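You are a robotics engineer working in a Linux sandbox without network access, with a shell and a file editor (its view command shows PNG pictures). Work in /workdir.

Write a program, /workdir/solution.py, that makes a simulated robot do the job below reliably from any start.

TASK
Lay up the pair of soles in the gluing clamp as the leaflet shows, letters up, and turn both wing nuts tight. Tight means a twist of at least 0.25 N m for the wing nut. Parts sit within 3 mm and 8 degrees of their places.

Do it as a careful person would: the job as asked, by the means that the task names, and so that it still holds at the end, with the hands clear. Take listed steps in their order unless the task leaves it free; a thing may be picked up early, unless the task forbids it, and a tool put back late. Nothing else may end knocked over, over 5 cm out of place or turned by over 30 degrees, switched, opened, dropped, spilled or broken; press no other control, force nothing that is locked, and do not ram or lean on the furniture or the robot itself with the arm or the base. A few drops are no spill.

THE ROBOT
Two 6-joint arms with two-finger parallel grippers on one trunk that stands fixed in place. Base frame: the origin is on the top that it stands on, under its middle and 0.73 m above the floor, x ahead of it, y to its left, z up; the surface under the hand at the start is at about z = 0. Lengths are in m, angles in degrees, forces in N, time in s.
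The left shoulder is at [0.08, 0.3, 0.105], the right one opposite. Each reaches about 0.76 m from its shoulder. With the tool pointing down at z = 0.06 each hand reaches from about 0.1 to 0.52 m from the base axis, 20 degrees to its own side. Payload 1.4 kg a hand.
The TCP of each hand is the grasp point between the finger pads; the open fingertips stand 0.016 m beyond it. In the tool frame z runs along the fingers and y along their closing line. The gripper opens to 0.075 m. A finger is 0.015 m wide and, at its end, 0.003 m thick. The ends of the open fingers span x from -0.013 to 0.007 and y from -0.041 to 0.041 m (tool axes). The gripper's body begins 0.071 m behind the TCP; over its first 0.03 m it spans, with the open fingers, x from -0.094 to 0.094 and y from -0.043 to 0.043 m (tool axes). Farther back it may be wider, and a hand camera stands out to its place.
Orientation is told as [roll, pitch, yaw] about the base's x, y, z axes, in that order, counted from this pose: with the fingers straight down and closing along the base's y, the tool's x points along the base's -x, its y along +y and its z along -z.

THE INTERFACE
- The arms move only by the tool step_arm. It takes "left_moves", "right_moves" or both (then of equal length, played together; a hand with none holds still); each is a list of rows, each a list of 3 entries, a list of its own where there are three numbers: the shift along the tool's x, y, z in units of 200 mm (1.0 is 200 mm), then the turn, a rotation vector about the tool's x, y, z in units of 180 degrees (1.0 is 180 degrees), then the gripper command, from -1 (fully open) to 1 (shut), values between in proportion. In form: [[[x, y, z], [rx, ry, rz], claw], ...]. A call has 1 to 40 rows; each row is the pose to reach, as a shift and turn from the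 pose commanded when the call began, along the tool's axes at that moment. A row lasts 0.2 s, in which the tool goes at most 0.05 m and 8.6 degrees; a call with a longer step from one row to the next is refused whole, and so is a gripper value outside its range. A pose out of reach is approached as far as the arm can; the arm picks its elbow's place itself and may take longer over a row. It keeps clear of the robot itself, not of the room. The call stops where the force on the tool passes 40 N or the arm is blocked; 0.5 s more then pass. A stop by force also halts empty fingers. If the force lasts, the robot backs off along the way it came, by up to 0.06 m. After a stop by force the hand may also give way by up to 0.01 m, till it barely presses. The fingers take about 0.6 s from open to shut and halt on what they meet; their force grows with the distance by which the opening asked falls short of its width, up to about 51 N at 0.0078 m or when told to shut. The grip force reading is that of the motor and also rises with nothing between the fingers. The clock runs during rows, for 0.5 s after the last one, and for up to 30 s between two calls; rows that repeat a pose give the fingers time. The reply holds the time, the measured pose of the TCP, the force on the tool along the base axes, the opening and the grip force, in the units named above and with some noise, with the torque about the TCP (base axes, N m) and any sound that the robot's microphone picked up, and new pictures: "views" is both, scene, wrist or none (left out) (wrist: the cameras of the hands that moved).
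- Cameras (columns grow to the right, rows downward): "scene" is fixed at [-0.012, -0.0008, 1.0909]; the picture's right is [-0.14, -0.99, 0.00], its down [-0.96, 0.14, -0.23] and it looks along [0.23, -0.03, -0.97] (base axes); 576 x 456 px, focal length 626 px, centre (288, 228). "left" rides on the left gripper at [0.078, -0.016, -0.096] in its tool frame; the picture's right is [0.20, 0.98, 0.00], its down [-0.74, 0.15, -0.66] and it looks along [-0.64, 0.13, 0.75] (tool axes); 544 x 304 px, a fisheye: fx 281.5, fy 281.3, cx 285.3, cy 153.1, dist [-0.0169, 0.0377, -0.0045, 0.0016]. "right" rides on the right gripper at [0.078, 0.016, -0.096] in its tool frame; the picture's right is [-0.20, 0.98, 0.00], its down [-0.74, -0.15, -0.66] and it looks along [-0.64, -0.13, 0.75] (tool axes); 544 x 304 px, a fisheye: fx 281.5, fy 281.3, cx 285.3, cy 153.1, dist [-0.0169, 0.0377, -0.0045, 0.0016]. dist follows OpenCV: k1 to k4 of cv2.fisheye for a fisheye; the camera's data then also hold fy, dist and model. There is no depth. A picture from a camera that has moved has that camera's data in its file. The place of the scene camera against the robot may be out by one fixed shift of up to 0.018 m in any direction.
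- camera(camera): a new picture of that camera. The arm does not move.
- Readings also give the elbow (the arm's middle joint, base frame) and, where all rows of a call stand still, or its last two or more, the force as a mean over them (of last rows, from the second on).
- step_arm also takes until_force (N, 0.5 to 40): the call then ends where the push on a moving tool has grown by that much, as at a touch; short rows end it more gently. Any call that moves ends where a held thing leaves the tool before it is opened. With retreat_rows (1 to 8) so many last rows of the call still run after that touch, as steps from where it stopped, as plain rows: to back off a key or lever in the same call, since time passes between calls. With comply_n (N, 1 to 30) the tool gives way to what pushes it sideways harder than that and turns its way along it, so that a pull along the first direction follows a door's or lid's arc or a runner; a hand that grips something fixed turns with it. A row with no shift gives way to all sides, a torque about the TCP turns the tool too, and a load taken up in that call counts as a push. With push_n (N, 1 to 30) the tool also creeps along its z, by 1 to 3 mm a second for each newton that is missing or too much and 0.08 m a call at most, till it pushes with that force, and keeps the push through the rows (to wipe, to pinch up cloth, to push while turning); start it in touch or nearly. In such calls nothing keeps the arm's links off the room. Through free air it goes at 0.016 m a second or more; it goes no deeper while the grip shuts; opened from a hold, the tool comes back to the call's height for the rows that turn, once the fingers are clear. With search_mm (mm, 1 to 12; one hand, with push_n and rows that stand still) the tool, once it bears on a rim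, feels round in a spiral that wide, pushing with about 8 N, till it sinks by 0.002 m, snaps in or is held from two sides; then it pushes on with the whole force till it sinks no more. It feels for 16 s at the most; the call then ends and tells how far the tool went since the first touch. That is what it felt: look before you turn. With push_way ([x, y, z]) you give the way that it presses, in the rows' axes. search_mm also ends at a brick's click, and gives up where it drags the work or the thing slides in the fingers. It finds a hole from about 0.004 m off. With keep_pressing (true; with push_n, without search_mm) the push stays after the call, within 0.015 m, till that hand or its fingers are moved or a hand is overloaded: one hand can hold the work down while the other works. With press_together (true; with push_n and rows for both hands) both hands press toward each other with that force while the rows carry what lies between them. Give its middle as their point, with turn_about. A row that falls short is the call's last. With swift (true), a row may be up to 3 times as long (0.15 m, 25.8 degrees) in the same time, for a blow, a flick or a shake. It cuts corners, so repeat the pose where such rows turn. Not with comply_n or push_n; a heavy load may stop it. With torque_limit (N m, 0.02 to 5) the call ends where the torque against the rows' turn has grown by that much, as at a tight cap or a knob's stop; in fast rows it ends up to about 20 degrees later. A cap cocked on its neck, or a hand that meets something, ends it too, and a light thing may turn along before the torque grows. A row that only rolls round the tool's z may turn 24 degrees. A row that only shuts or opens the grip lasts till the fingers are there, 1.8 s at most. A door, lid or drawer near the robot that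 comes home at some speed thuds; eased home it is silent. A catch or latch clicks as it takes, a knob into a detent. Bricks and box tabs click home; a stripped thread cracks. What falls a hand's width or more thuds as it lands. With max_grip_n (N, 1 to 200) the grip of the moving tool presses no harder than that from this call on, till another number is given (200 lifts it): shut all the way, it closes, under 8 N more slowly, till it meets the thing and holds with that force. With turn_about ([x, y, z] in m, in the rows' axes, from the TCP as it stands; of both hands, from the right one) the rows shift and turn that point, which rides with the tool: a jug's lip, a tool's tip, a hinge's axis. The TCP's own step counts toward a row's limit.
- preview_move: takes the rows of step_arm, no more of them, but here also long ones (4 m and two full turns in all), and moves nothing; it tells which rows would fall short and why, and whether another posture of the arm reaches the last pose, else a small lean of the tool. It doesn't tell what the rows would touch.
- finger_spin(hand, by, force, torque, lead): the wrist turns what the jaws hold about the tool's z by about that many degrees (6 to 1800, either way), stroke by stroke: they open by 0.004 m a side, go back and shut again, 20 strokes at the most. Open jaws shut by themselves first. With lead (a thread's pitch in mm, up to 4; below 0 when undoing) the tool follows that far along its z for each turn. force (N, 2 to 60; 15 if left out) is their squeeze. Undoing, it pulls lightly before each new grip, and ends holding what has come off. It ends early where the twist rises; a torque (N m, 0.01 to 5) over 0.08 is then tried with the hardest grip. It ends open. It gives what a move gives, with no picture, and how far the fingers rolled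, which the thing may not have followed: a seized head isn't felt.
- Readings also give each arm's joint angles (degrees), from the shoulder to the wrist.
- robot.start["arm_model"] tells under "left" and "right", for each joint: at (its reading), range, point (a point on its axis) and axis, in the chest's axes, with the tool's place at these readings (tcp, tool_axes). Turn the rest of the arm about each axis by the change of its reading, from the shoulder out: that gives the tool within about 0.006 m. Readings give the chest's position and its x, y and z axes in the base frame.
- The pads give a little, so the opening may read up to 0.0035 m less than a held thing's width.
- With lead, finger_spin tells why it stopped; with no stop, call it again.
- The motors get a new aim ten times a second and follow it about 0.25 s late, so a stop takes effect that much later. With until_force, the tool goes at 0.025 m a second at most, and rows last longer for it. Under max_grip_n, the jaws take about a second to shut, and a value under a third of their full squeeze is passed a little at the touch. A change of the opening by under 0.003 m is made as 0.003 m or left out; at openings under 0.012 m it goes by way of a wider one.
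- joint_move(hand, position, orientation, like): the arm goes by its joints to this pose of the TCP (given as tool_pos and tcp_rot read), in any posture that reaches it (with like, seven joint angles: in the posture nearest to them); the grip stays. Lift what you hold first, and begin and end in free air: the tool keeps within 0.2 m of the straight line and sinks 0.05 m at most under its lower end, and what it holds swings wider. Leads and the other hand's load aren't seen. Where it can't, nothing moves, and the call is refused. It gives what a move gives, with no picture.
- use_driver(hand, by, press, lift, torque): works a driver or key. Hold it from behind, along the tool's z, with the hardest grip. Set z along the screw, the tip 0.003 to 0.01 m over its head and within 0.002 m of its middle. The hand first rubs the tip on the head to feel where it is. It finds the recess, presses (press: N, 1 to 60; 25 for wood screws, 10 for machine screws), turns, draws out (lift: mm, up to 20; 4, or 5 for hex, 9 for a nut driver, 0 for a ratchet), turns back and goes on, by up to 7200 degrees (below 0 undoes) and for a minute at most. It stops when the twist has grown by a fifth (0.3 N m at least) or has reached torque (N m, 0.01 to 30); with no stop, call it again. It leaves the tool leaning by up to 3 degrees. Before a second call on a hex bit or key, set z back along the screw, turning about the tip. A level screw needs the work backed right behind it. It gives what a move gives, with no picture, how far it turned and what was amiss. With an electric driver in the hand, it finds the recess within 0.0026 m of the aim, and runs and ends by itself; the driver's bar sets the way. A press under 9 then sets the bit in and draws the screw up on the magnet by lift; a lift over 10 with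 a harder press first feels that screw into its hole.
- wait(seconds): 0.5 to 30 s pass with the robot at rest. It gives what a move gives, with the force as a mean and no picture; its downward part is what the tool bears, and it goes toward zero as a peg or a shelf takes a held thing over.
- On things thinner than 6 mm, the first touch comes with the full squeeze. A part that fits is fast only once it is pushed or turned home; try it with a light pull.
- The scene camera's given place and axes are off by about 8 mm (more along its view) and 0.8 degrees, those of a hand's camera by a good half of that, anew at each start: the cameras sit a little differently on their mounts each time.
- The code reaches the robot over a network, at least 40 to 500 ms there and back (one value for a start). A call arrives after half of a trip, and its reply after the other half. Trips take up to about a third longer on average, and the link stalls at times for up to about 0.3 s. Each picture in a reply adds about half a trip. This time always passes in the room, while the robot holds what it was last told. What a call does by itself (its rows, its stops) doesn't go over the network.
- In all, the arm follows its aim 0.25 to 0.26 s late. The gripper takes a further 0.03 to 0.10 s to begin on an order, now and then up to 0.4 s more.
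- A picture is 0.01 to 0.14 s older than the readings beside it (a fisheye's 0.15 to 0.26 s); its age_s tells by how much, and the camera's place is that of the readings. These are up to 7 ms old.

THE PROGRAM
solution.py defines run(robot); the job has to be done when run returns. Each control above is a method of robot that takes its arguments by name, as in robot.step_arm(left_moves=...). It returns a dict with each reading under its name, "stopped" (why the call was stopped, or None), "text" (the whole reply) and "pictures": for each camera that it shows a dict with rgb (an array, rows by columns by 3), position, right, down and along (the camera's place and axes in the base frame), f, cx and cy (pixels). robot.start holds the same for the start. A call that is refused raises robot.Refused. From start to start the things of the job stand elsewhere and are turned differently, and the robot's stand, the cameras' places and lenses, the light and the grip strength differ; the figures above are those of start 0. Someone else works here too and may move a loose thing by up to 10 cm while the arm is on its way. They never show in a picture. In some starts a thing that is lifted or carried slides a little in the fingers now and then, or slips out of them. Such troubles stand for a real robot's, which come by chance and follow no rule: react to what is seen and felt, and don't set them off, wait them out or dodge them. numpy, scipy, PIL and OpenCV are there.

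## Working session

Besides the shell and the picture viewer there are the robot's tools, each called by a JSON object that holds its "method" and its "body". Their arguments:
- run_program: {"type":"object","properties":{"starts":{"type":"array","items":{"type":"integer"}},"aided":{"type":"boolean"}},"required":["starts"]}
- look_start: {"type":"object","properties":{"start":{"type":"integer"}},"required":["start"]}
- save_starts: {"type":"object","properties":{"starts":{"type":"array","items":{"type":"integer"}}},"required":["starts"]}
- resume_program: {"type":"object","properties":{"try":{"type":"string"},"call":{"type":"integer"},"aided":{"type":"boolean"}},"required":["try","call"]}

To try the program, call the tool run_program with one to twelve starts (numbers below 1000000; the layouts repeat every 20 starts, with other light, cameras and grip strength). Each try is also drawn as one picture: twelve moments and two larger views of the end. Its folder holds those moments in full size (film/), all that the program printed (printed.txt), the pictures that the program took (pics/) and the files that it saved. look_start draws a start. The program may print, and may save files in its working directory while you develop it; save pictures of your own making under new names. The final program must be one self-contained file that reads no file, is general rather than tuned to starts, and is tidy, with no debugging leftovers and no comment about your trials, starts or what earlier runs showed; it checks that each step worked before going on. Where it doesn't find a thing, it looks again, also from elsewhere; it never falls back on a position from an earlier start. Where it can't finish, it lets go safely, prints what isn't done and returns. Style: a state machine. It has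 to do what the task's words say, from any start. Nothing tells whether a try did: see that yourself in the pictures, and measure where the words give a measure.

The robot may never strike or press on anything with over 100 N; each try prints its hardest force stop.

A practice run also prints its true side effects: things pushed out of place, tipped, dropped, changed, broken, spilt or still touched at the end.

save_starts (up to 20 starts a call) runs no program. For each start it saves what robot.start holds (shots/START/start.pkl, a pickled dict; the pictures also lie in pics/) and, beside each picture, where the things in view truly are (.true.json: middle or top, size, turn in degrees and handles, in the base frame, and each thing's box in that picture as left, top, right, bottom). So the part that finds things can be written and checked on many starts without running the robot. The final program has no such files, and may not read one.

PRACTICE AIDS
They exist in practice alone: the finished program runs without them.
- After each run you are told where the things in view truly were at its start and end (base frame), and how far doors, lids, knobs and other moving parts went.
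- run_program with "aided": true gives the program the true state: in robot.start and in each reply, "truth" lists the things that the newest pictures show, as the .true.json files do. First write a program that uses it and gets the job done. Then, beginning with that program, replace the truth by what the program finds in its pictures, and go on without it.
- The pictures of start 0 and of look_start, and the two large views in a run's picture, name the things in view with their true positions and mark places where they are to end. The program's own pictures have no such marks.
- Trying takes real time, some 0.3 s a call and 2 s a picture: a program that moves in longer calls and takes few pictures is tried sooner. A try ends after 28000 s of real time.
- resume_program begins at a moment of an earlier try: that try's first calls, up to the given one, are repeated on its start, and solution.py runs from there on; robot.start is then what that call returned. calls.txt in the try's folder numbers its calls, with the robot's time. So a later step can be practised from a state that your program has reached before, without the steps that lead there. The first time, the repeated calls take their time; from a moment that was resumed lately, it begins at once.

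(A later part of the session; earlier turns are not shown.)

View /workdir/tmp/a.png

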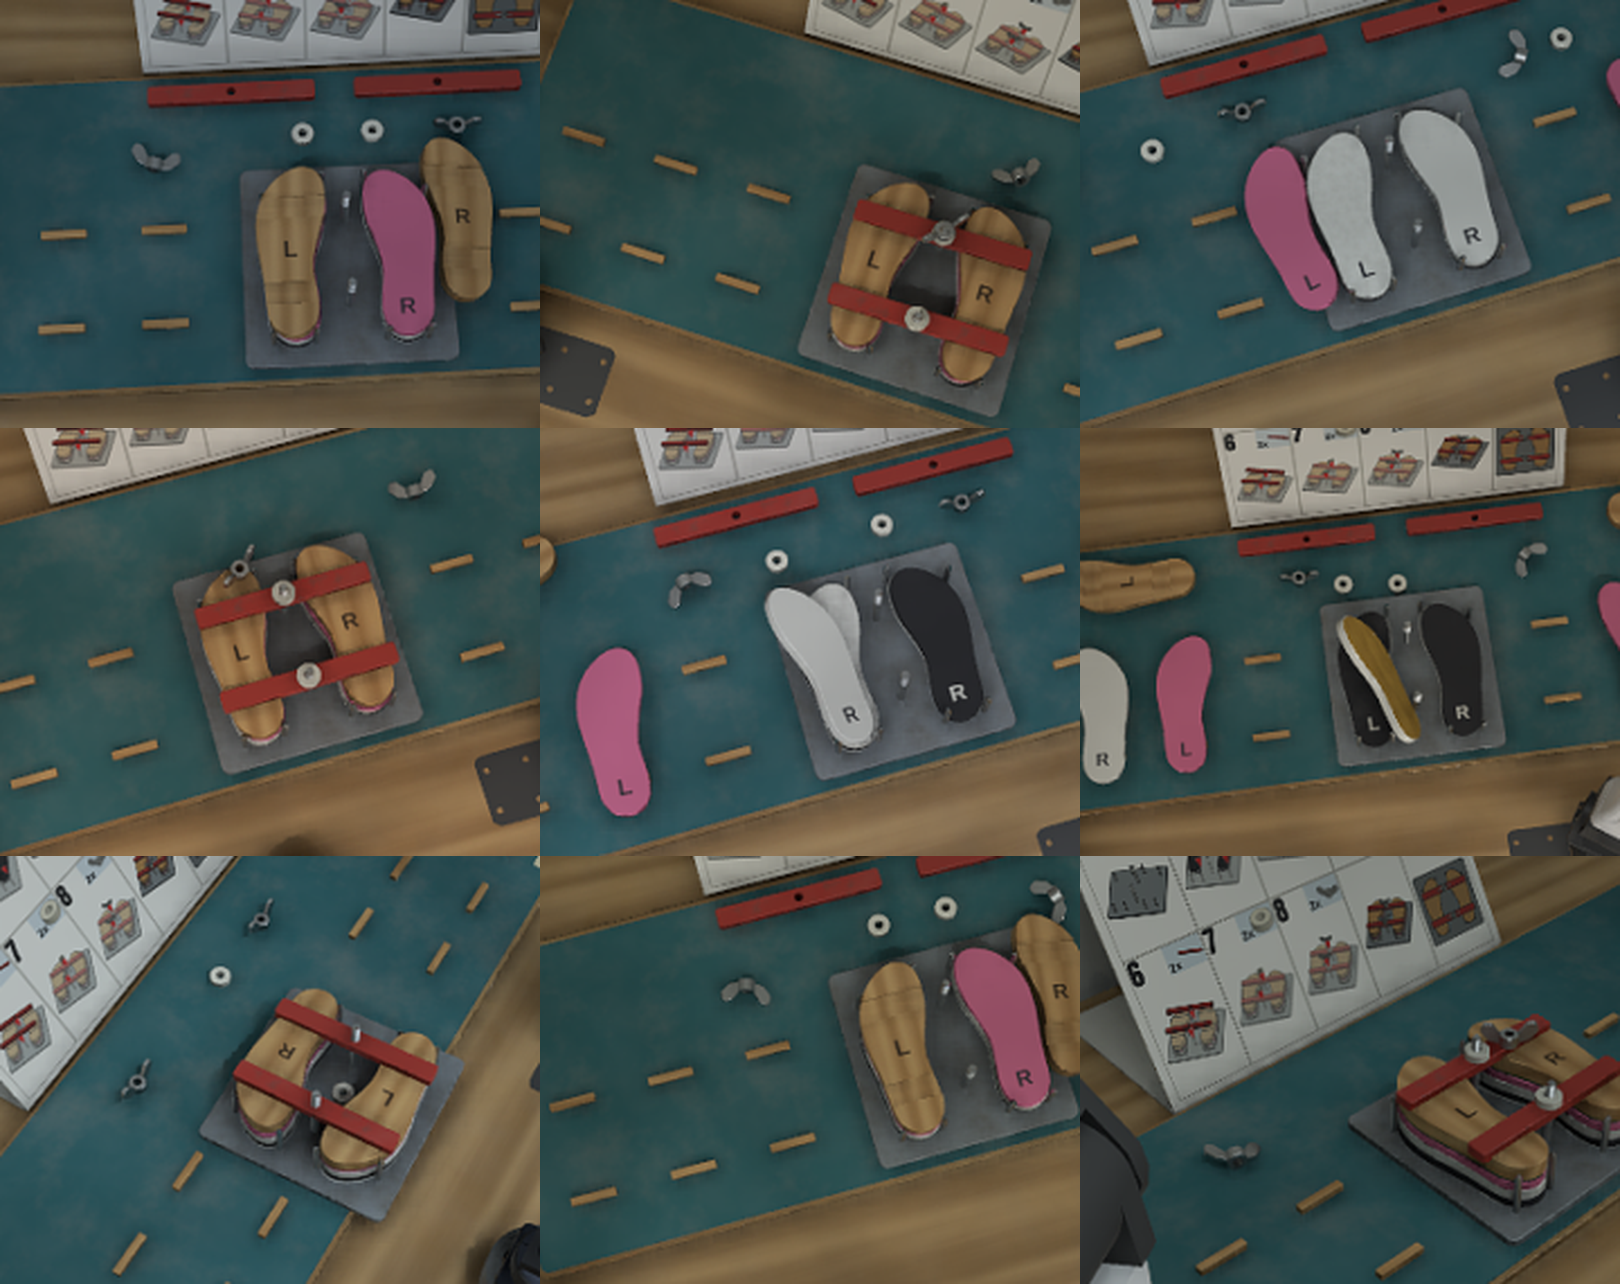

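```bash
cd /workdir; ls; ls runs | tail -30; cat solution.py; wc -l src/*.py; cp -r src bak/src_1230_0730
```

```text
bak
dev
pics
runs
shots
solution.py
src
start0
tmp
027_start105
027_start107
027_start108
027_start109
027_start115
028_start101
028_start104
028_start106
028_start110
028_start111
028_start112
028_start113
028_start114
028_start116
028_start117
028_start118
028_start119
029_start104
030_start200
030_start201
030_start202
030_start203
030_start205
030_start206
030_start207
030_start208
030_start209
030_start210
030_start211
030_start212
import os; os.environ['OMP_NUM_THREADS']=os.environ['OPENBLAS_NUM_THREADS']='1'
import sys; sys.path.insert(0,'/workdir/dev')
from xp import *
def run(robot): main(robot,drops(.6))
  308 src/a_shapes.py
  149 src/b_arm.py
  351 src/c_vision.py
  174 src/d_find.py
  255 src/e_plan.py
   68 src/f_rig.py
  684 src/g_job.py
 1989 total
```

```bash
cd /workdir; cat src/g_job.py
```

```text
# ---------------------------------------------------------------- the job

GRIP = {"midsole": 16, "footbed": 16, "bar": 200, "nut": 200}
# Above this height nothing stands on the board.
SKY = BOARD_Z + STUD_TOP + 22 * MM
# The left hand's places for looking over its half of the table: x, y, yaw and pitch.
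POSTS = np.array([(0.39, 0.30, 0, -8), (0.38, 0.47, 10, -10), (0.23, 0.48, 10, 0), (0.22, 0.31, 0, 0),
                  (0.22, 0.14, -20, 0), (0.26, 0.10, -90, 0), (0.26, -0.03, -90, 0), (0.38, 0.12, -20, -15)])
# Where to try for a stud, along the tool's x and y; the camera judges x the worst.
PECKS = np.array([(0, 0), (2, 0), (-2, 0), (0, 0), (0, 2), (0, -2), (4, 0), (-4, 0), (2, 2), (2, -2), (-2, 2), (-2, -2)]) * MM
# The upward force that tells of a touch (N).
TOUCH = 6
# The thread: its pitch, how far a nut runs down it, and the half turns that this may take.
PITCH, RUN, FEWEST_STROKES, STROKES = 1.25 * MM, 7 * MM, 10, 16
# The twist that counts as tight, and the reading that proves it in spite of the joints' friction (N m).
TIGHT, FIRM = 0.25, 0.75
# A nut trails the turning hand by this angle, with a wing against a finger.
WING_LAG = 21


class Seat:
    """A place in the clamp, in the bed's frame, and the part that has been put there."""

    def __init__(self, name, kind, side, pose, clear):
        self.name, self.kind, self.side, self.pose = name, kind, side, pose
        self.rise = clear - pose[2, 3]
        self.part = None

    def goals(self, bed):
        """The poses in which a part fits here."""
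        step = {"bar": 180, "washer": 30, "nut": 10}.get(self.kind, 360)
        return np.array([bed.pose @ self.pose @ turn(2, yaw) for yaw in range(0, 360, step)])

    def entry(self, bed):
        """The moves that a hand needs room for when it holds a part at the seat."""
        axis = bed.pose @ self.pose
        turns = (-60, -120, -180) if self.kind == "nut" else ()
        return [shift(z=self.rise)] + [axis @ turn(2, yaw) @ inverse(axis) for yaw in turns]


def seats():
    """The leaflet's steps in their order."""
    steps, level = [], PLATE
    for kind in SOLES:
        steps += [Seat(f"{name} {kind}", kind, side, shift(0, side * SOLE_Y, level), PIN_TOP + 4 * MM)
                  for name, side in (("left", 1), ("right", -1))]
        level += THICKNESS[kind]
    level -= GROOVE_DEPTH
    for kind, height in (("bar", level), ("washer", level + THICKNESS["bar"]), ("nut", STUD_TOP - LEAD_IN)):
        steps += [Seat(f"{name} {kind}", kind, 0, flat(x, 0, height, 90), STUD_TOP + 4 * MM)
                  for name, x in (("toe", STUD_X), ("heel", -STUD_X))]
    return steps


def note(*words):
    print(*words, flush=True)


class Job:
    """The state machine. Each state is a method that returns the next state."""

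    TRIES, SURVEYS = 20, 8

    def __init__(self, robot):
        self.hands = [Hand(1, robot.start), Hand(-1, robot.start)]
        self.bed, self.board, self.seats = Body("bed", "bed"), Body("board", "board"), seats()
        self.parts = [Body(seat.name if seat.side else seat.kind, seat.kind, seat.side) for seat in self.seats]
        self.filter = Filter(self.hands, [self.bed, self.board] + self.parts)
        self.rig = Rig(robot, self.hands, self.filter)
        self.seat = self.part = self.leg = self.options = self.first = None
        self.tries = self.misses = self.searches = self.surveys = self.strokes = 0
        self.snug = False

    def run(self):
        state = self.survey
        while state is not None:
            state = state()

    @property
    def laid(self):
        return [seat.part for seat in self.seats if seat.part is not None]

    @property
    def marks(self):
        """The clamp and the top of what lies in it, by which a camera finds its place."""
        return [self.bed] + [part for part in self.laid if part.kind != "nut"][-6:]

    # ------------------------------------------------------------ getting about

    def shape(self, hand):
        """Points of the gripper and of what it holds, in the tool frame."""
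        points = gripper_points(hand.width, 10 * MM)
        return points if hand.held is None else np.vstack([points, carry(hand.held.local, hand.held.points)])

    def relief(self):
        return Relief(self.filter.solids([hand.held for hand in self.hands]))

    def go(self, hand, pose, floor=0.0):
        """Take a hand over everything to a pose, with the other hand out of the way."""
        other = self.hands[hand is self.hands[0]]
        if other.side * other.pose[1, 3] < 0.4 and other.side * pose[1, 3] > other.side * other.pose[1, 3] - 0.5:
            self.park(other)
        poses = route(hand, hand.pose, pose, self.shape(hand), self.relief(), floor)
        return poses is not None and self.rig.move(hand, poses)

    def park(self, hand):
        pose = tool_at((0.26, 0.47 * hand.side, 0.14), 0)
        poses = route(hand, hand.pose, pose, self.shape(hand), self.relief(), SKY)
        self.rig.move(hand, poses or [above(hand.pose, 0.05), pose])

    def hover(self, hand, pose, height):
        """A pose within reach at a height over another."""
        raised = within_reach(hand, above(pose, height), self.shape(hand), self.relief(), 4 * MM, 0)
        return above(pose, height) if raised is None else raised

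    # ------------------------------------------------------------ looking

    def look(self, hand):
        """A new picture, with the hand's errors brought up to date from the clamp and the board."""
        return self.anchor(self.rig.look(hand))

    def anchor(self, view, needed=0.45):
        self.filter.loosen(self.bed, doubt(0.1, 0, 0, 0.04))
        view.edges, view.shows_clamp = None, False
        if self.filter.observe(view, self.marks + [self.board], needed) >= needed:
            fits = view.edges.fits[view.edges.owner < len(self.marks)]
            view.shows_clamp = fits.sum() > 0.5 * len(fits) + 3
        return view

    def clamp_in_place(self, view):
        """Whether the view shows the clamp where it was, or only a little pushed aside."""
        start = self.filter.state()
        if not view.shows_clamp:
            self.filter.loosen(self.bed, doubt(4, 0, 0, 3))
            if not self.anchor(view, 0.65).shows_clamp:
                self.filter.restore(start)
        return view.shows_clamp

    def measure(self, view, body, *doubts):
        """Fit a body to a view, with ever wider doubt while it fits badly; returns the share that fits, or 0."""
        start, best = self.filter.state(), (0.0, None)
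        for sigmas, enough in zip(doubts, (0.72, 0.6, 0)):
            self.filter.restore(start)
            self.filter.loosen(body, sigmas)
            share = self.filter.observe(view, [body], 0.45)
            if share > best[0] + 0.1 * (best[0] >= 0.45):
                best = share, self.filter.state()
            if best[0] > enough:
                break
        self.filter.restore(best[1] if best[0] >= 0.45 else start)
        return best[0] * (best[0] >= 0.45)

    def likeliest(self, view, body, poses, sigmas, needed):
        """Fit a body from each of several poses and keep the best; the first is favoured a little."""
        start, best = self.filter.state(), (-1.0, None)
        for index, pose in enumerate(poses):
            self.filter.restore(start)
            self.filter.put(body, body.parent, pose, sigmas)
            share = self.filter.observe(view, [body], 0) - 0.04 * (index > 0)
            if share > best[0]:
                best = share, self.filter.state()
        self.filter.restore(best[1] if best[0] >= needed else start)
        return best[0] >= needed

    def measure_resting(self, view, part, *wider):
        lean = min(0.2 + tilt(part.pose) / 15, 6)
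        return self.measure(view, part, doubt(2, 0.2, lean, 3), doubt(5, 0.3, lean, 6), *wider)

    def measure_held(self, view, part, may_slide=True):
        """Fit the part in the fingers; a long one that fits badly may have slid or swung far in them."""
        slight = np.array([0.7 * MM, 0.3 * MM, 0.2 * MM, 0.3, 0.7, 0.7])
        loose = np.array([4 * MM, 0.7 * MM, 1.5 * MM, 1.5, 6, 3])
        share = self.measure(view, part, slight, loose)
        if share < 0.6 and part.long and may_slide:
            poses = [part.parent.pose @ turn(1, swing) @ part.local @ shift(x=slide * MM)
                     for swing in (0, -14, 14) for slide in (0, -9, 9, -18, 18, -27, 27, -36, 36)]
            self.likeliest(view, part, poses, loose, max(share + 0.2, 0.6))

    def tour(self):
        """Pictures from all posts of both hands; later tours stray from the posts."""
        views = []
        for hand in self.hands:
            if hand.held is None:
                hand.claw = FULL_OPENING
            strays = self.filter.random.uniform(-1, 1, POSTS.shape) * (0.02, 0.04, 20, 4) * (self.surveys > 1)
            for x, y, yaw, pitch in POSTS + strays:
                self.go(hand, self.hover(hand, tool_at((x, y * hand.side, 0.145), yaw * hand.side, pitch), 0), SKY)
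                views.append(self.rig.look(hand))
        return views

    def orient(self, views):
        """Find the board and the clamp in views of both hands, and learn the arms' errors from them."""
        if not self.find_board(views, 20):
            return False
        finder = Finder(self.filter, views, "steel")
        found = finder.candidates(self.bed)
        if not found:
            return False
        rough = flat(*found[0][1][:2, 3], BOARD_Z, heading(found[0][1]))
        ranked = finder.ranked(self.bed, rough)
        finders = [[Finder(self.filter, [view], "steel") for view in [v for v in ranked if v.hand is hand][:3]]
                   for hand in self.hands]
        self.filter.put(self.bed, None, rough, doubt(30, 0.2, 0.05, 5))
        return self.lock(finders[0], range(4)) and self.lock(finders[1], [0]) and self.find_board(views, 6)

    def register(self, views):
        """Work out the camera's place for each view, from the clamp outward; tells whether the clamp showed."""
        clamp = self.bed.pose[:3, 3]
        for view in sorted(views, key=lambda view: length((carry(view.camera, (0, 0, 0.25)) - clamp)[:2])):
            self.rig.recall(view.hand, view.joints)
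            self.anchor(view)
            if view.hand.held is None:
                self.filter.observe_fingers(view)
            view.fix(self.board)
        return sum(view.shows_clamp for view in views) > 2

    def find_board(self, views, millimetres):
        self.board.local = None
        pose = Finder(self.filter, views, "mat").middle()
        if pose is not None:
            self.filter.put(self.board, None, pose, doubt(millimetres, 0.2, 0.05, millimetres / 6))
            self.filter.furniture = furniture(self.board)
        return pose is not None

    def lock(self, finders, quarters):
        """Fit one hand's view to the clamp, whose square plate may be turned by these quarter turns."""
        start, rough = self.filter.state(), self.bed.pose
        for finder in finders:
            view, results = finder.views[0], []
            poses = [pose for _, pose in finder.candidates(self.bed)[:4]] or [rough]
            seen = min(poses, key=lambda pose: length((pose - rough)[:2, 3]))
            sight = np.r_[unit(seen[:3, 3] - view.camera[:3, 3]) * 20 * MM, 0, 0, 0]
            noise = np.diag(doubt(4, 4, 6, 2) ** 2) + np.outer(sight, sight)
            for quarter in quarters:
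                self.rig.recall(view.hand, view.joints)
                self.bed.local = rough @ turn(2, 90 * quarter)
                yaw = heading(self.bed.pose) + wrap(heading(seen) - heading(rough), 90)
                self.filter.suggest(view, self.bed, flat(*seen[:2, 3], BOARD_Z, yaw), noise)
                results.append((self.filter.observe(view, self.marks), self.filter.state()))
                self.filter.restore(start)
            share, state = max(results, key=lambda result: result[0])
            if share > (0.62 if self.laid else 0.72):
                self.filter.restore(state)
                return True
        return False

    def find(self, views, bodies, lean=0.0):
        """Look for one of some like bodies in all views together, then in each alone. Returns it, or None."""
        colour = bodies[0].prisms[0].colour
        screens = [part for part in self.parts if part.known and not lean]
        finder = Finder(self.filter, views, colour, screens)
        scouts = (Finder(self.filter, [view], colour, screens) for view in views if len(views) > 1)
        found = (finder.settle(bodies, self.board, lean, scout) for scout in itertools.chain([finder], scouts))
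        return next(filter(None, found), None)

    def find_parts(self, views, lean=0.0):
        """Look in the views for every part whose place is not known, the big ones first."""
        for kind in dict.fromkeys(part.kind for part in self.parts):
            lost = [part for part in self.parts if part.kind == kind and part.local is None]
            while lost and self.find(views, lost, lean):
                lost = [part for part in lost if part.local is None]

    # ------------------------------------------------------------ states

    def survey(self):
        """Look over the whole table and find the board, the clamp and the loose parts."""
        self.surveys += 1
        if self.surveys > self.SURVEYS:
            return self.give_up
        views = self.tour()
        if self.part is None or self.part.parent not in self.hands:
            for part in set(self.parts) - set(self.laid):
                part.local = None
        # The battens are left out while it is not known what covers them.
        prisms, self.board.prisms = self.board.prisms, self.board.prisms[:2]
        found = (self.bed.known or self.orient(views)) and self.register(views)
        self.board.prisms = prisms
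        for hand in self.hands:
            self.rig.recall(hand, hand.solve(hand.reading)[0])
        if not found:
            note("The clamp was not found; looking again")
            self.bed.local = None
            return self.survey
        self.filter.furniture = furniture(self.board)
        for lean in (0, 8):
            self.find_parts(views, lean)
        return self.choose if self.seat is None else self.plan

    def search(self):
        """Look for the part from several sides round the place where it was."""
        hand, part = self.leg.hand, self.part
        place, part.local, views = part.pose[:3, 3], None, []
        self.searches += 1
        if self.searches % 3 == 0:
            return self.survey
        bearing = np.arctan2(*(place - hand.base)[1::-1]) / RAD
        self.rig.move(hand, [self.hover(hand, hand.pose, max(SKY + TIP - hand.pose[2, 3], 0))], stride=0.015)
        hand.claw = FULL_OPENING
        for back, yaw in ((0.02, 0), (0.04, 60), (0.11, 0), (0.04, -60)):
            pose = flat(*place[:2], SKY + TIP, bearing + yaw) @ shift(x=-back) @ DOWN
            self.go(hand, self.hover(hand, pose, 0), SKY)
< truncated lines 302-383 >
... 2.5 * MM < hand.width < grasp.width + 3.5 * MM:
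            note("The fingers did not close well on the", part.name)
            rig.jaws(hand, grasp.opening)
            rig.move(hand, [backed(hand.pose, Planner.LIFT)], stride=0.01)
            grasp.cost += 4
            return self.search
        seated = inverse(hand.pose) @ part.pose
        seated[1, 3] += (inverse(grasp.pose) - seated)[1, 3]
        self.filter.put(part, hand, hand.pose @ seated, np.array([MM, 0.6 * MM, 0.6 * MM, 0.7, 1.5, 1.5]))
        hand.held, self.misses = part, 0
        if part.kind in FOAM and not grasp.tipping:
            part.prisms = build(part.kind, part.side, min(1.0, hand.width / grasp.width))
        rig.move(hand, [above(hand.pose, Planner.LIFT)], stride=6 * MM)
        if self.holding() and not grasp.tipping:
            self.measure_held(rig.look(hand), part)
        return self.carry

    def holding(self):
        return self.leg.hand.width > 0.6 * self.leg.grasp.width - 2 * MM and "left the tool" not in str(self.rig.stopped)

    def slid(self):
        """Whether the part sits so differently in the fingers that the plan may not hold."""
        change = between(inverse(self.leg.grasp.pose), self.part.local)
        return length(change[:3]) > 8 * MM or (self.part.long and length(change[3:]) > 10)

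    def target(self, height=0.0):
        """The tool's pose that holds the part at a height over where it is to be let go."""
        goal = self.leg.target
        if self.leg.final:
            goals = self.seat.goals(self.bed)
            goal = goals[np.einsum("nij,ij->n", goals[:, :3, :3], goal[:3, :3]).argmax()]
        return above(goal, height) @ inverse(self.part.local)

    def carry(self):
        """Take the part over its place and line it up there."""
        hand, rise = self.leg.hand, self.seat.rise if self.leg.final else 8 * MM
        if not self.holding():
            return self.dropped
        if self.slid() or min(hand.room(self.target()), hand.room(self.target(rise))) < 0.8:
            return self.plan
        arrived = self.go(hand, self.hover(hand, self.target(), rise + 8 * MM))
        for height in (4 * MM, MM):
            if not self.holding():
                return self.dropped
            if not arrived:
                return self.plan
            view = self.look(hand)
            if self.leg.grasp.tipping:
                return self.set_right
            if self.leg.final and not self.clamp_in_place(view):
                note("The clamp is not where it was")
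                self.bed.local = None
                return self.survey
            self.measure_held(view, self.part)
            if self.slid():
                return self.plan
            arrived = self.rig.move(hand, [self.target(rise + height)], stride=5 * MM)
        return self.insert if self.leg.final else self.set_down

    @property
    def height(self):
        """How high the held part is over the place where it is to be let go."""
        return (self.leg.hand.pose - self.target())[2, 3]

    def lower(self, start, end, stage, aside=np.eye(4)):
        """Lower the held part in stages; tells whether nothing held it up."""
        hand = self.leg.hand
        for height in np.linspace(start, end, int(np.ceil(max(start - end, 0) / stage)) + 1)[1:]:
            self.rig.move(hand, [aside @ self.target(height)], stride=3 * MM)
            if hand.force[2] > TOUCH or not self.holding():
                return False
        return True

    def set_right(self):
        """Set the leaning part on its edge and draw the lower finger out from under it."""
        hand = self.leg.hand
        self.rig.move(hand, [self.target()], stride=4 * MM)
        self.lower(0, -10 * MM, 3 * MM)
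        self.rig.jaws(hand, self.leg.grasp.width + 7 * MM)
        self.rig.move(hand, [shift(*-Planner.DRAW * unit(hand.pose[:2, 2])) @ hand.pose], stride=3 * MM)
        self.let_go(self.board, self.leg.rest, 0.045)
        return self.plan

    def set_down(self):
        """Put the part down on the board, to be taken anew."""
        self.lower(8 * MM, -0.5 * MM, 5 * MM)
        if not self.holding():
            return self.dropped
        self.let_go(self.board, self.leg.rest, 0.045)
        return self.plan

    def let_go(self, parent, pose, height):
        hand = self.leg.hand
        self.rig.jaws(hand, self.leg.grasp.opening - 2 * MM)
        self.filter.put(self.part, parent, pose, doubt(1.5, 0.4, 0.3, 1.5))
        self.part.prisms = build(self.part.kind, self.part.side)
        hand.held = None
        self.rig.move(hand, [above(hand.pose, Planner.LIFT), self.hover(hand, hand.pose, height)], stride=8 * MM)

    def insert(self):
        """Lower the part between the pins or onto the stud."""
        hand, seat, part, rig = self.leg.hand, self.seat, self.part, self.rig
        entered = self.lower(seat.rise, seat.rise - 11 * MM, 3 * MM) if seat.side else self.find_stud()
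        if entered and part.kind != "nut":
            entered = self.lower(self.height, 10 * MM if part.kind == "bar" else -1.5 * MM, 7 * MM)
        if entered and part.kind == "bar":
            self.work_in()
        if not self.holding():
            return self.dropped
        for other in self.laid[-4:]:
            self.filter.loosen(other, doubt(0.6, 0.3, 0.1, 0.4))
        self.measure_held(self.look(hand), part, may_slide=False)
        if not self.sits(inverse(self.bed.pose) @ part.pose, 2.5 * MM if seat.side else 5 * MM, 3.5 * MM):
            note("The", part.name, "did not go down into its place")
            self.misses += 1
            rig.move(hand, [above(hand.pose, seat.rise + 4 * MM - self.height)], stride=5 * MM)
            return self.plan
        if part.kind == "nut":
            return self.start_thread
        self.let_go(self.bed, self.bed.pose @ seat.pose @ turn(2, heading(inverse(self.bed.pose @ seat.pose) @ part.pose)),
                    max(seat.rise, 0.045))
        return self.check_bar if part.kind == "bar" else self.check

    def find_stud(self):
        """Get the part's hole over the stud, with light pecks round about if it lands on the stud's top."""
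        hand, expected = self.leg.hand, self.seat.rise - 4 * MM
        top, deepest = expected, (np.inf, None)
        for peck in PECKS:
            # A peck that went much deeper than a later one was in the hole after all.
            aside = shift(*unit(hand.pose[:2, :2].T).T @ peck)
            if deepest[0] < top - 3 * MM:
                aside, deepest = deepest[1], (np.inf, None)
            raised = above(hand.pose, max(top + 5 * MM - self.height, 0))
            self.rig.move(hand, [raised, aside @ self.target(top + 5 * MM), aside @ self.target(top + 3 * MM)], 3 * MM)
            self.lower(top + 3 * MM, top - 7 * MM, 2 * MM, aside)
            if not self.holding():
                break
            if self.height < top - 3 * MM:
                # The stud's axis and top tell better than the camera how the part sits in the fingers.
                felt = shift(*(self.stud - self.part.pose)[:2, 3], expected - top)
                self.filter.put(self.part, hand, felt @ self.part.pose, doubt(0.6, 0.6, 0.6, 0.8))
                return True
            top = max(top, self.height)
            if self.height < deepest[0]:
                deepest = self.height, shift(*(hand.pose - self.target())[:2, 3])
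        return False

    def work_in(self):
        """Wag a bar down its stud, past the thread's end and into the grooves; this squares up the pads."""
        hand, phases = self.leg.hand, np.arange(1, 55) * 30 * RAD
        sizes = np.minimum(np.linspace(4, 0, len(phases)), 1)
        heights = np.maximum(10 * MM - 0.6 * MM * np.arange(len(phases)), -2 * MM)
        for sense in (1, -1, 1):
            wags = [flat(size * 1.5 * MM * np.cos(1.5 * phase), size * 2.5 * MM * np.sin(1.5 * phase), height,
                         size * 6 * np.sin(phase)) for phase, size, height in zip(sense * phases, sizes, heights)]
            self.rig.move(hand, [self.stud @ wag @ inverse(self.stud) @ self.target() for wag in wags])
            if self.height < 3.5 * MM or not self.holding():
                break
            self.rig.move(hand, [self.target(12 * MM)], stride=3 * MM)

    def sits(self, pose, across, up):
        """Whether a pose in the bed's frame is that of the current seat."""
        error = inverse(self.seat.pose) @ pose
        period = {"bar": 180, "washer": 1, "nut": 1}.get(self.seat.kind, 360)
        heights = carry(error, self.part.points)[:, 2] - self.part.points[:, 2]
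        return (length(error[:2, 3]) < across and heights.max() < up
                and abs(wrap(heading(error), period)) < 4)

    def check(self):
        """See that the part lies in its place."""
        if not self.measure_resting(self.look(self.leg.hand), self.part, doubt(4, 3, 4, 6)):
            return self.search
        if not self.sits(self.part.local, 2.5 * MM, 3.5 * MM):
            note("The", self.part.name, "lies out of place")
            return self.plan
        self.seat.part = self.part
        return self.choose

    def check_bar(self):
        """See from the side that the bar lies down in the grooves, and not on their rims."""
        hand, bar = self.leg.hand, self.part
        cocked = [shift(y=-y) @ turn(0, 9 * np.sign(y)) @ shift(y=y) for y in (0.01, -0.01)]
        changes, level, seen = [np.eye(4), shift(z=GROOVE_DEPTH)] + cocked, bar.local, False
        for pose in sorted((hand.pose @ shift(y=y) for y in (0.085, -0.085)), key=lambda pose: -hand.room(pose)):
            self.go(hand, self.hover(hand, pose, 0))
            view = self.look(hand)
            if self.likeliest(view, bar, [self.bed.pose @ level @ change for change in changes], doubt(0.6, 0.15, 0.15, 1), 0.45):
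                seen = True
                if self.sits(bar.local, 2.5 * MM, 2 * MM):
                    self.seat.part = bar
                    return self.choose
        note("The bar lies out of place")
        return self.plan if seen else self.search

    def dropped(self):
        """Take it that the part has fallen under the hand."""
        note("The", self.part.name, "slipped out of the fingers")
        self.let_go(self.board, self.part.pose, Planner.LIFT)
        return self.search

    def start_thread(self):
        """Leave the nut to the stud, and keep the grip for the first stroke."""
        self.first = inverse(self.stud) @ self.target()
        self.strokes, self.snug = 0, False
        self.filter.put(self.part, self.bed, self.stud @ self.first @ self.part.local, doubt(0.3, 1, 0.3, 3))
        self.leg.hand.held = None
        return self.run_down

    @property
    def stud(self):
        return self.bed.pose @ self.seat.pose

    @property
    def turned(self):
        """How far the hand has gone clockwise in this stroke."""
        return 90 - wrap(heading(inverse(self.stud) @ self.leg.hand.pose) - heading(self.first) + 90)

    def swept(self, pose, start, end):
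        """The pose carried clockwise round the stud from one angle to another."""
        angles = np.linspace(start, end, int(abs(end - start) / 7.5) + 2)[1:]
        return [self.stud @ turn(2, -angle) @ inverse(self.stud) @ pose for angle in angles]

    def run_down(self):
        """Give the nut half a turn, unless it comes to bear; the first strokes press it into the thread."""
        hand = self.leg.hand
        options = {"push_n": 5} if self.strokes % STROKES < 2 else {}
        self.snug = not self.rig.move(hand, self.swept(hand.pose, 0, 180), torque_limit=TIGHT, **options)
        return self.tighten if self.snug else self.regrip

    def tighten(self):
        """Go on slowly with the stroke till the nut stands a firm twist."""
        hand = self.leg.hand
        for _ in range(12):
            if self.turned > 170:
                break
            self.rig.move(hand, self.swept(hand.pose, 0, min(174 - self.turned, 60)), swing=2, torque_limit=2 * TIGHT)
            self.rig.move(hand, self.swept(hand.pose, 0, 5))
            note("tighten", self.strokes, self.turned, hand.torque, hand.force, "yaw", heading(hand.pose))
            if hand.torque[2] > FIRM:
                return self.release if self.strokes >= FEWEST_STROKES else self.back_off
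        return self.regrip

    def regrip(self):
        """Open, turn back and take the hub anew, as much lower as the nut has gone."""
        hand, rig = self.leg.hand, self.rig
        note("stroke", self.strokes, self.turned, "z", (hand.pose - self.stud @ self.first)[2, 3] * 1000, hand.torque, hand.force)
        self.strokes += 1
        sink = RUN if self.snug and self.strokes > FEWEST_STROKES else min(self.strokes % STROKES * PITCH / 2, RUN)
        rig.jaws(hand, 0.06)
        if self.strokes == 2 * STROKES:
            return self.leave_nut
        rig.move(hand, self.swept(above(self.stud @ self.first, -sink), self.turned, 0))
        if self.strokes % 3 == 0:
            self.look(hand)
        rig.reach(hand, above(self.stud @ self.first, -sink), 3 * MM)
        rig.jaws(hand, 0)
        if hand.width < 1.4 * HUB_RADIUS:
            return self.leave_nut
        return self.tighten if self.snug else self.run_down

    def back_off(self):
        """The nut has jammed high on the stud: undo the stroke and begin it anew."""
        hand = self.leg.hand
        self.tries += 4
        self.rig.move(hand, self.swept(hand.pose, 0, -self.turned))
        return self.run_down if self.tries < self.TRIES else self.leave_nut

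    def leave_nut(self):
        """The thread has not taken the nut: look where it is."""
        note("The nut did not run down the stud")
        self.let_go(self.board, self.part.pose, 0.045)
        return self.search

    def release(self):
        """Let go of the tight nut."""
        hand = self.leg.hand
        pose = above(self.stud, -RUN) @ turn(2, heading(inverse(self.stud) @ hand.pose) + WING_LAG)
        self.rig.jaws(hand, 0.06)
        self.filter.put(self.part, self.bed, pose, doubt(0.3, 0.5, 0.3, 3))
        self.rig.move(hand, [above(hand.pose, 0.03)], stride=8 * MM)
        self.seat.part = self.part
        return self.choose

    def give_up(self):
        """Put down whatever is in the fingers."""
        for hand in self.hands:
            if hand.held is not None:
                gap = self.relief().gap(hand.pose[None], self.shape(hand), 0)[0]
                self.rig.move(hand, [above(hand.pose, -gap)], stride=5 * MM)
                self.let_go(self.board, self.part.pose, 0.045)
        return self.finish

    def finish(self):
        """Take the hands away and tell what is left undone."""
        for hand in self.hands:
            self.park(hand)
        left = [seat.name for seat in self.seats if seat.part is None]
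        note("Not done: " + ", ".join(left) if left else "The soles are laid up and both wing nuts are tight")


def run(robot):
    Job(robot).run()
```

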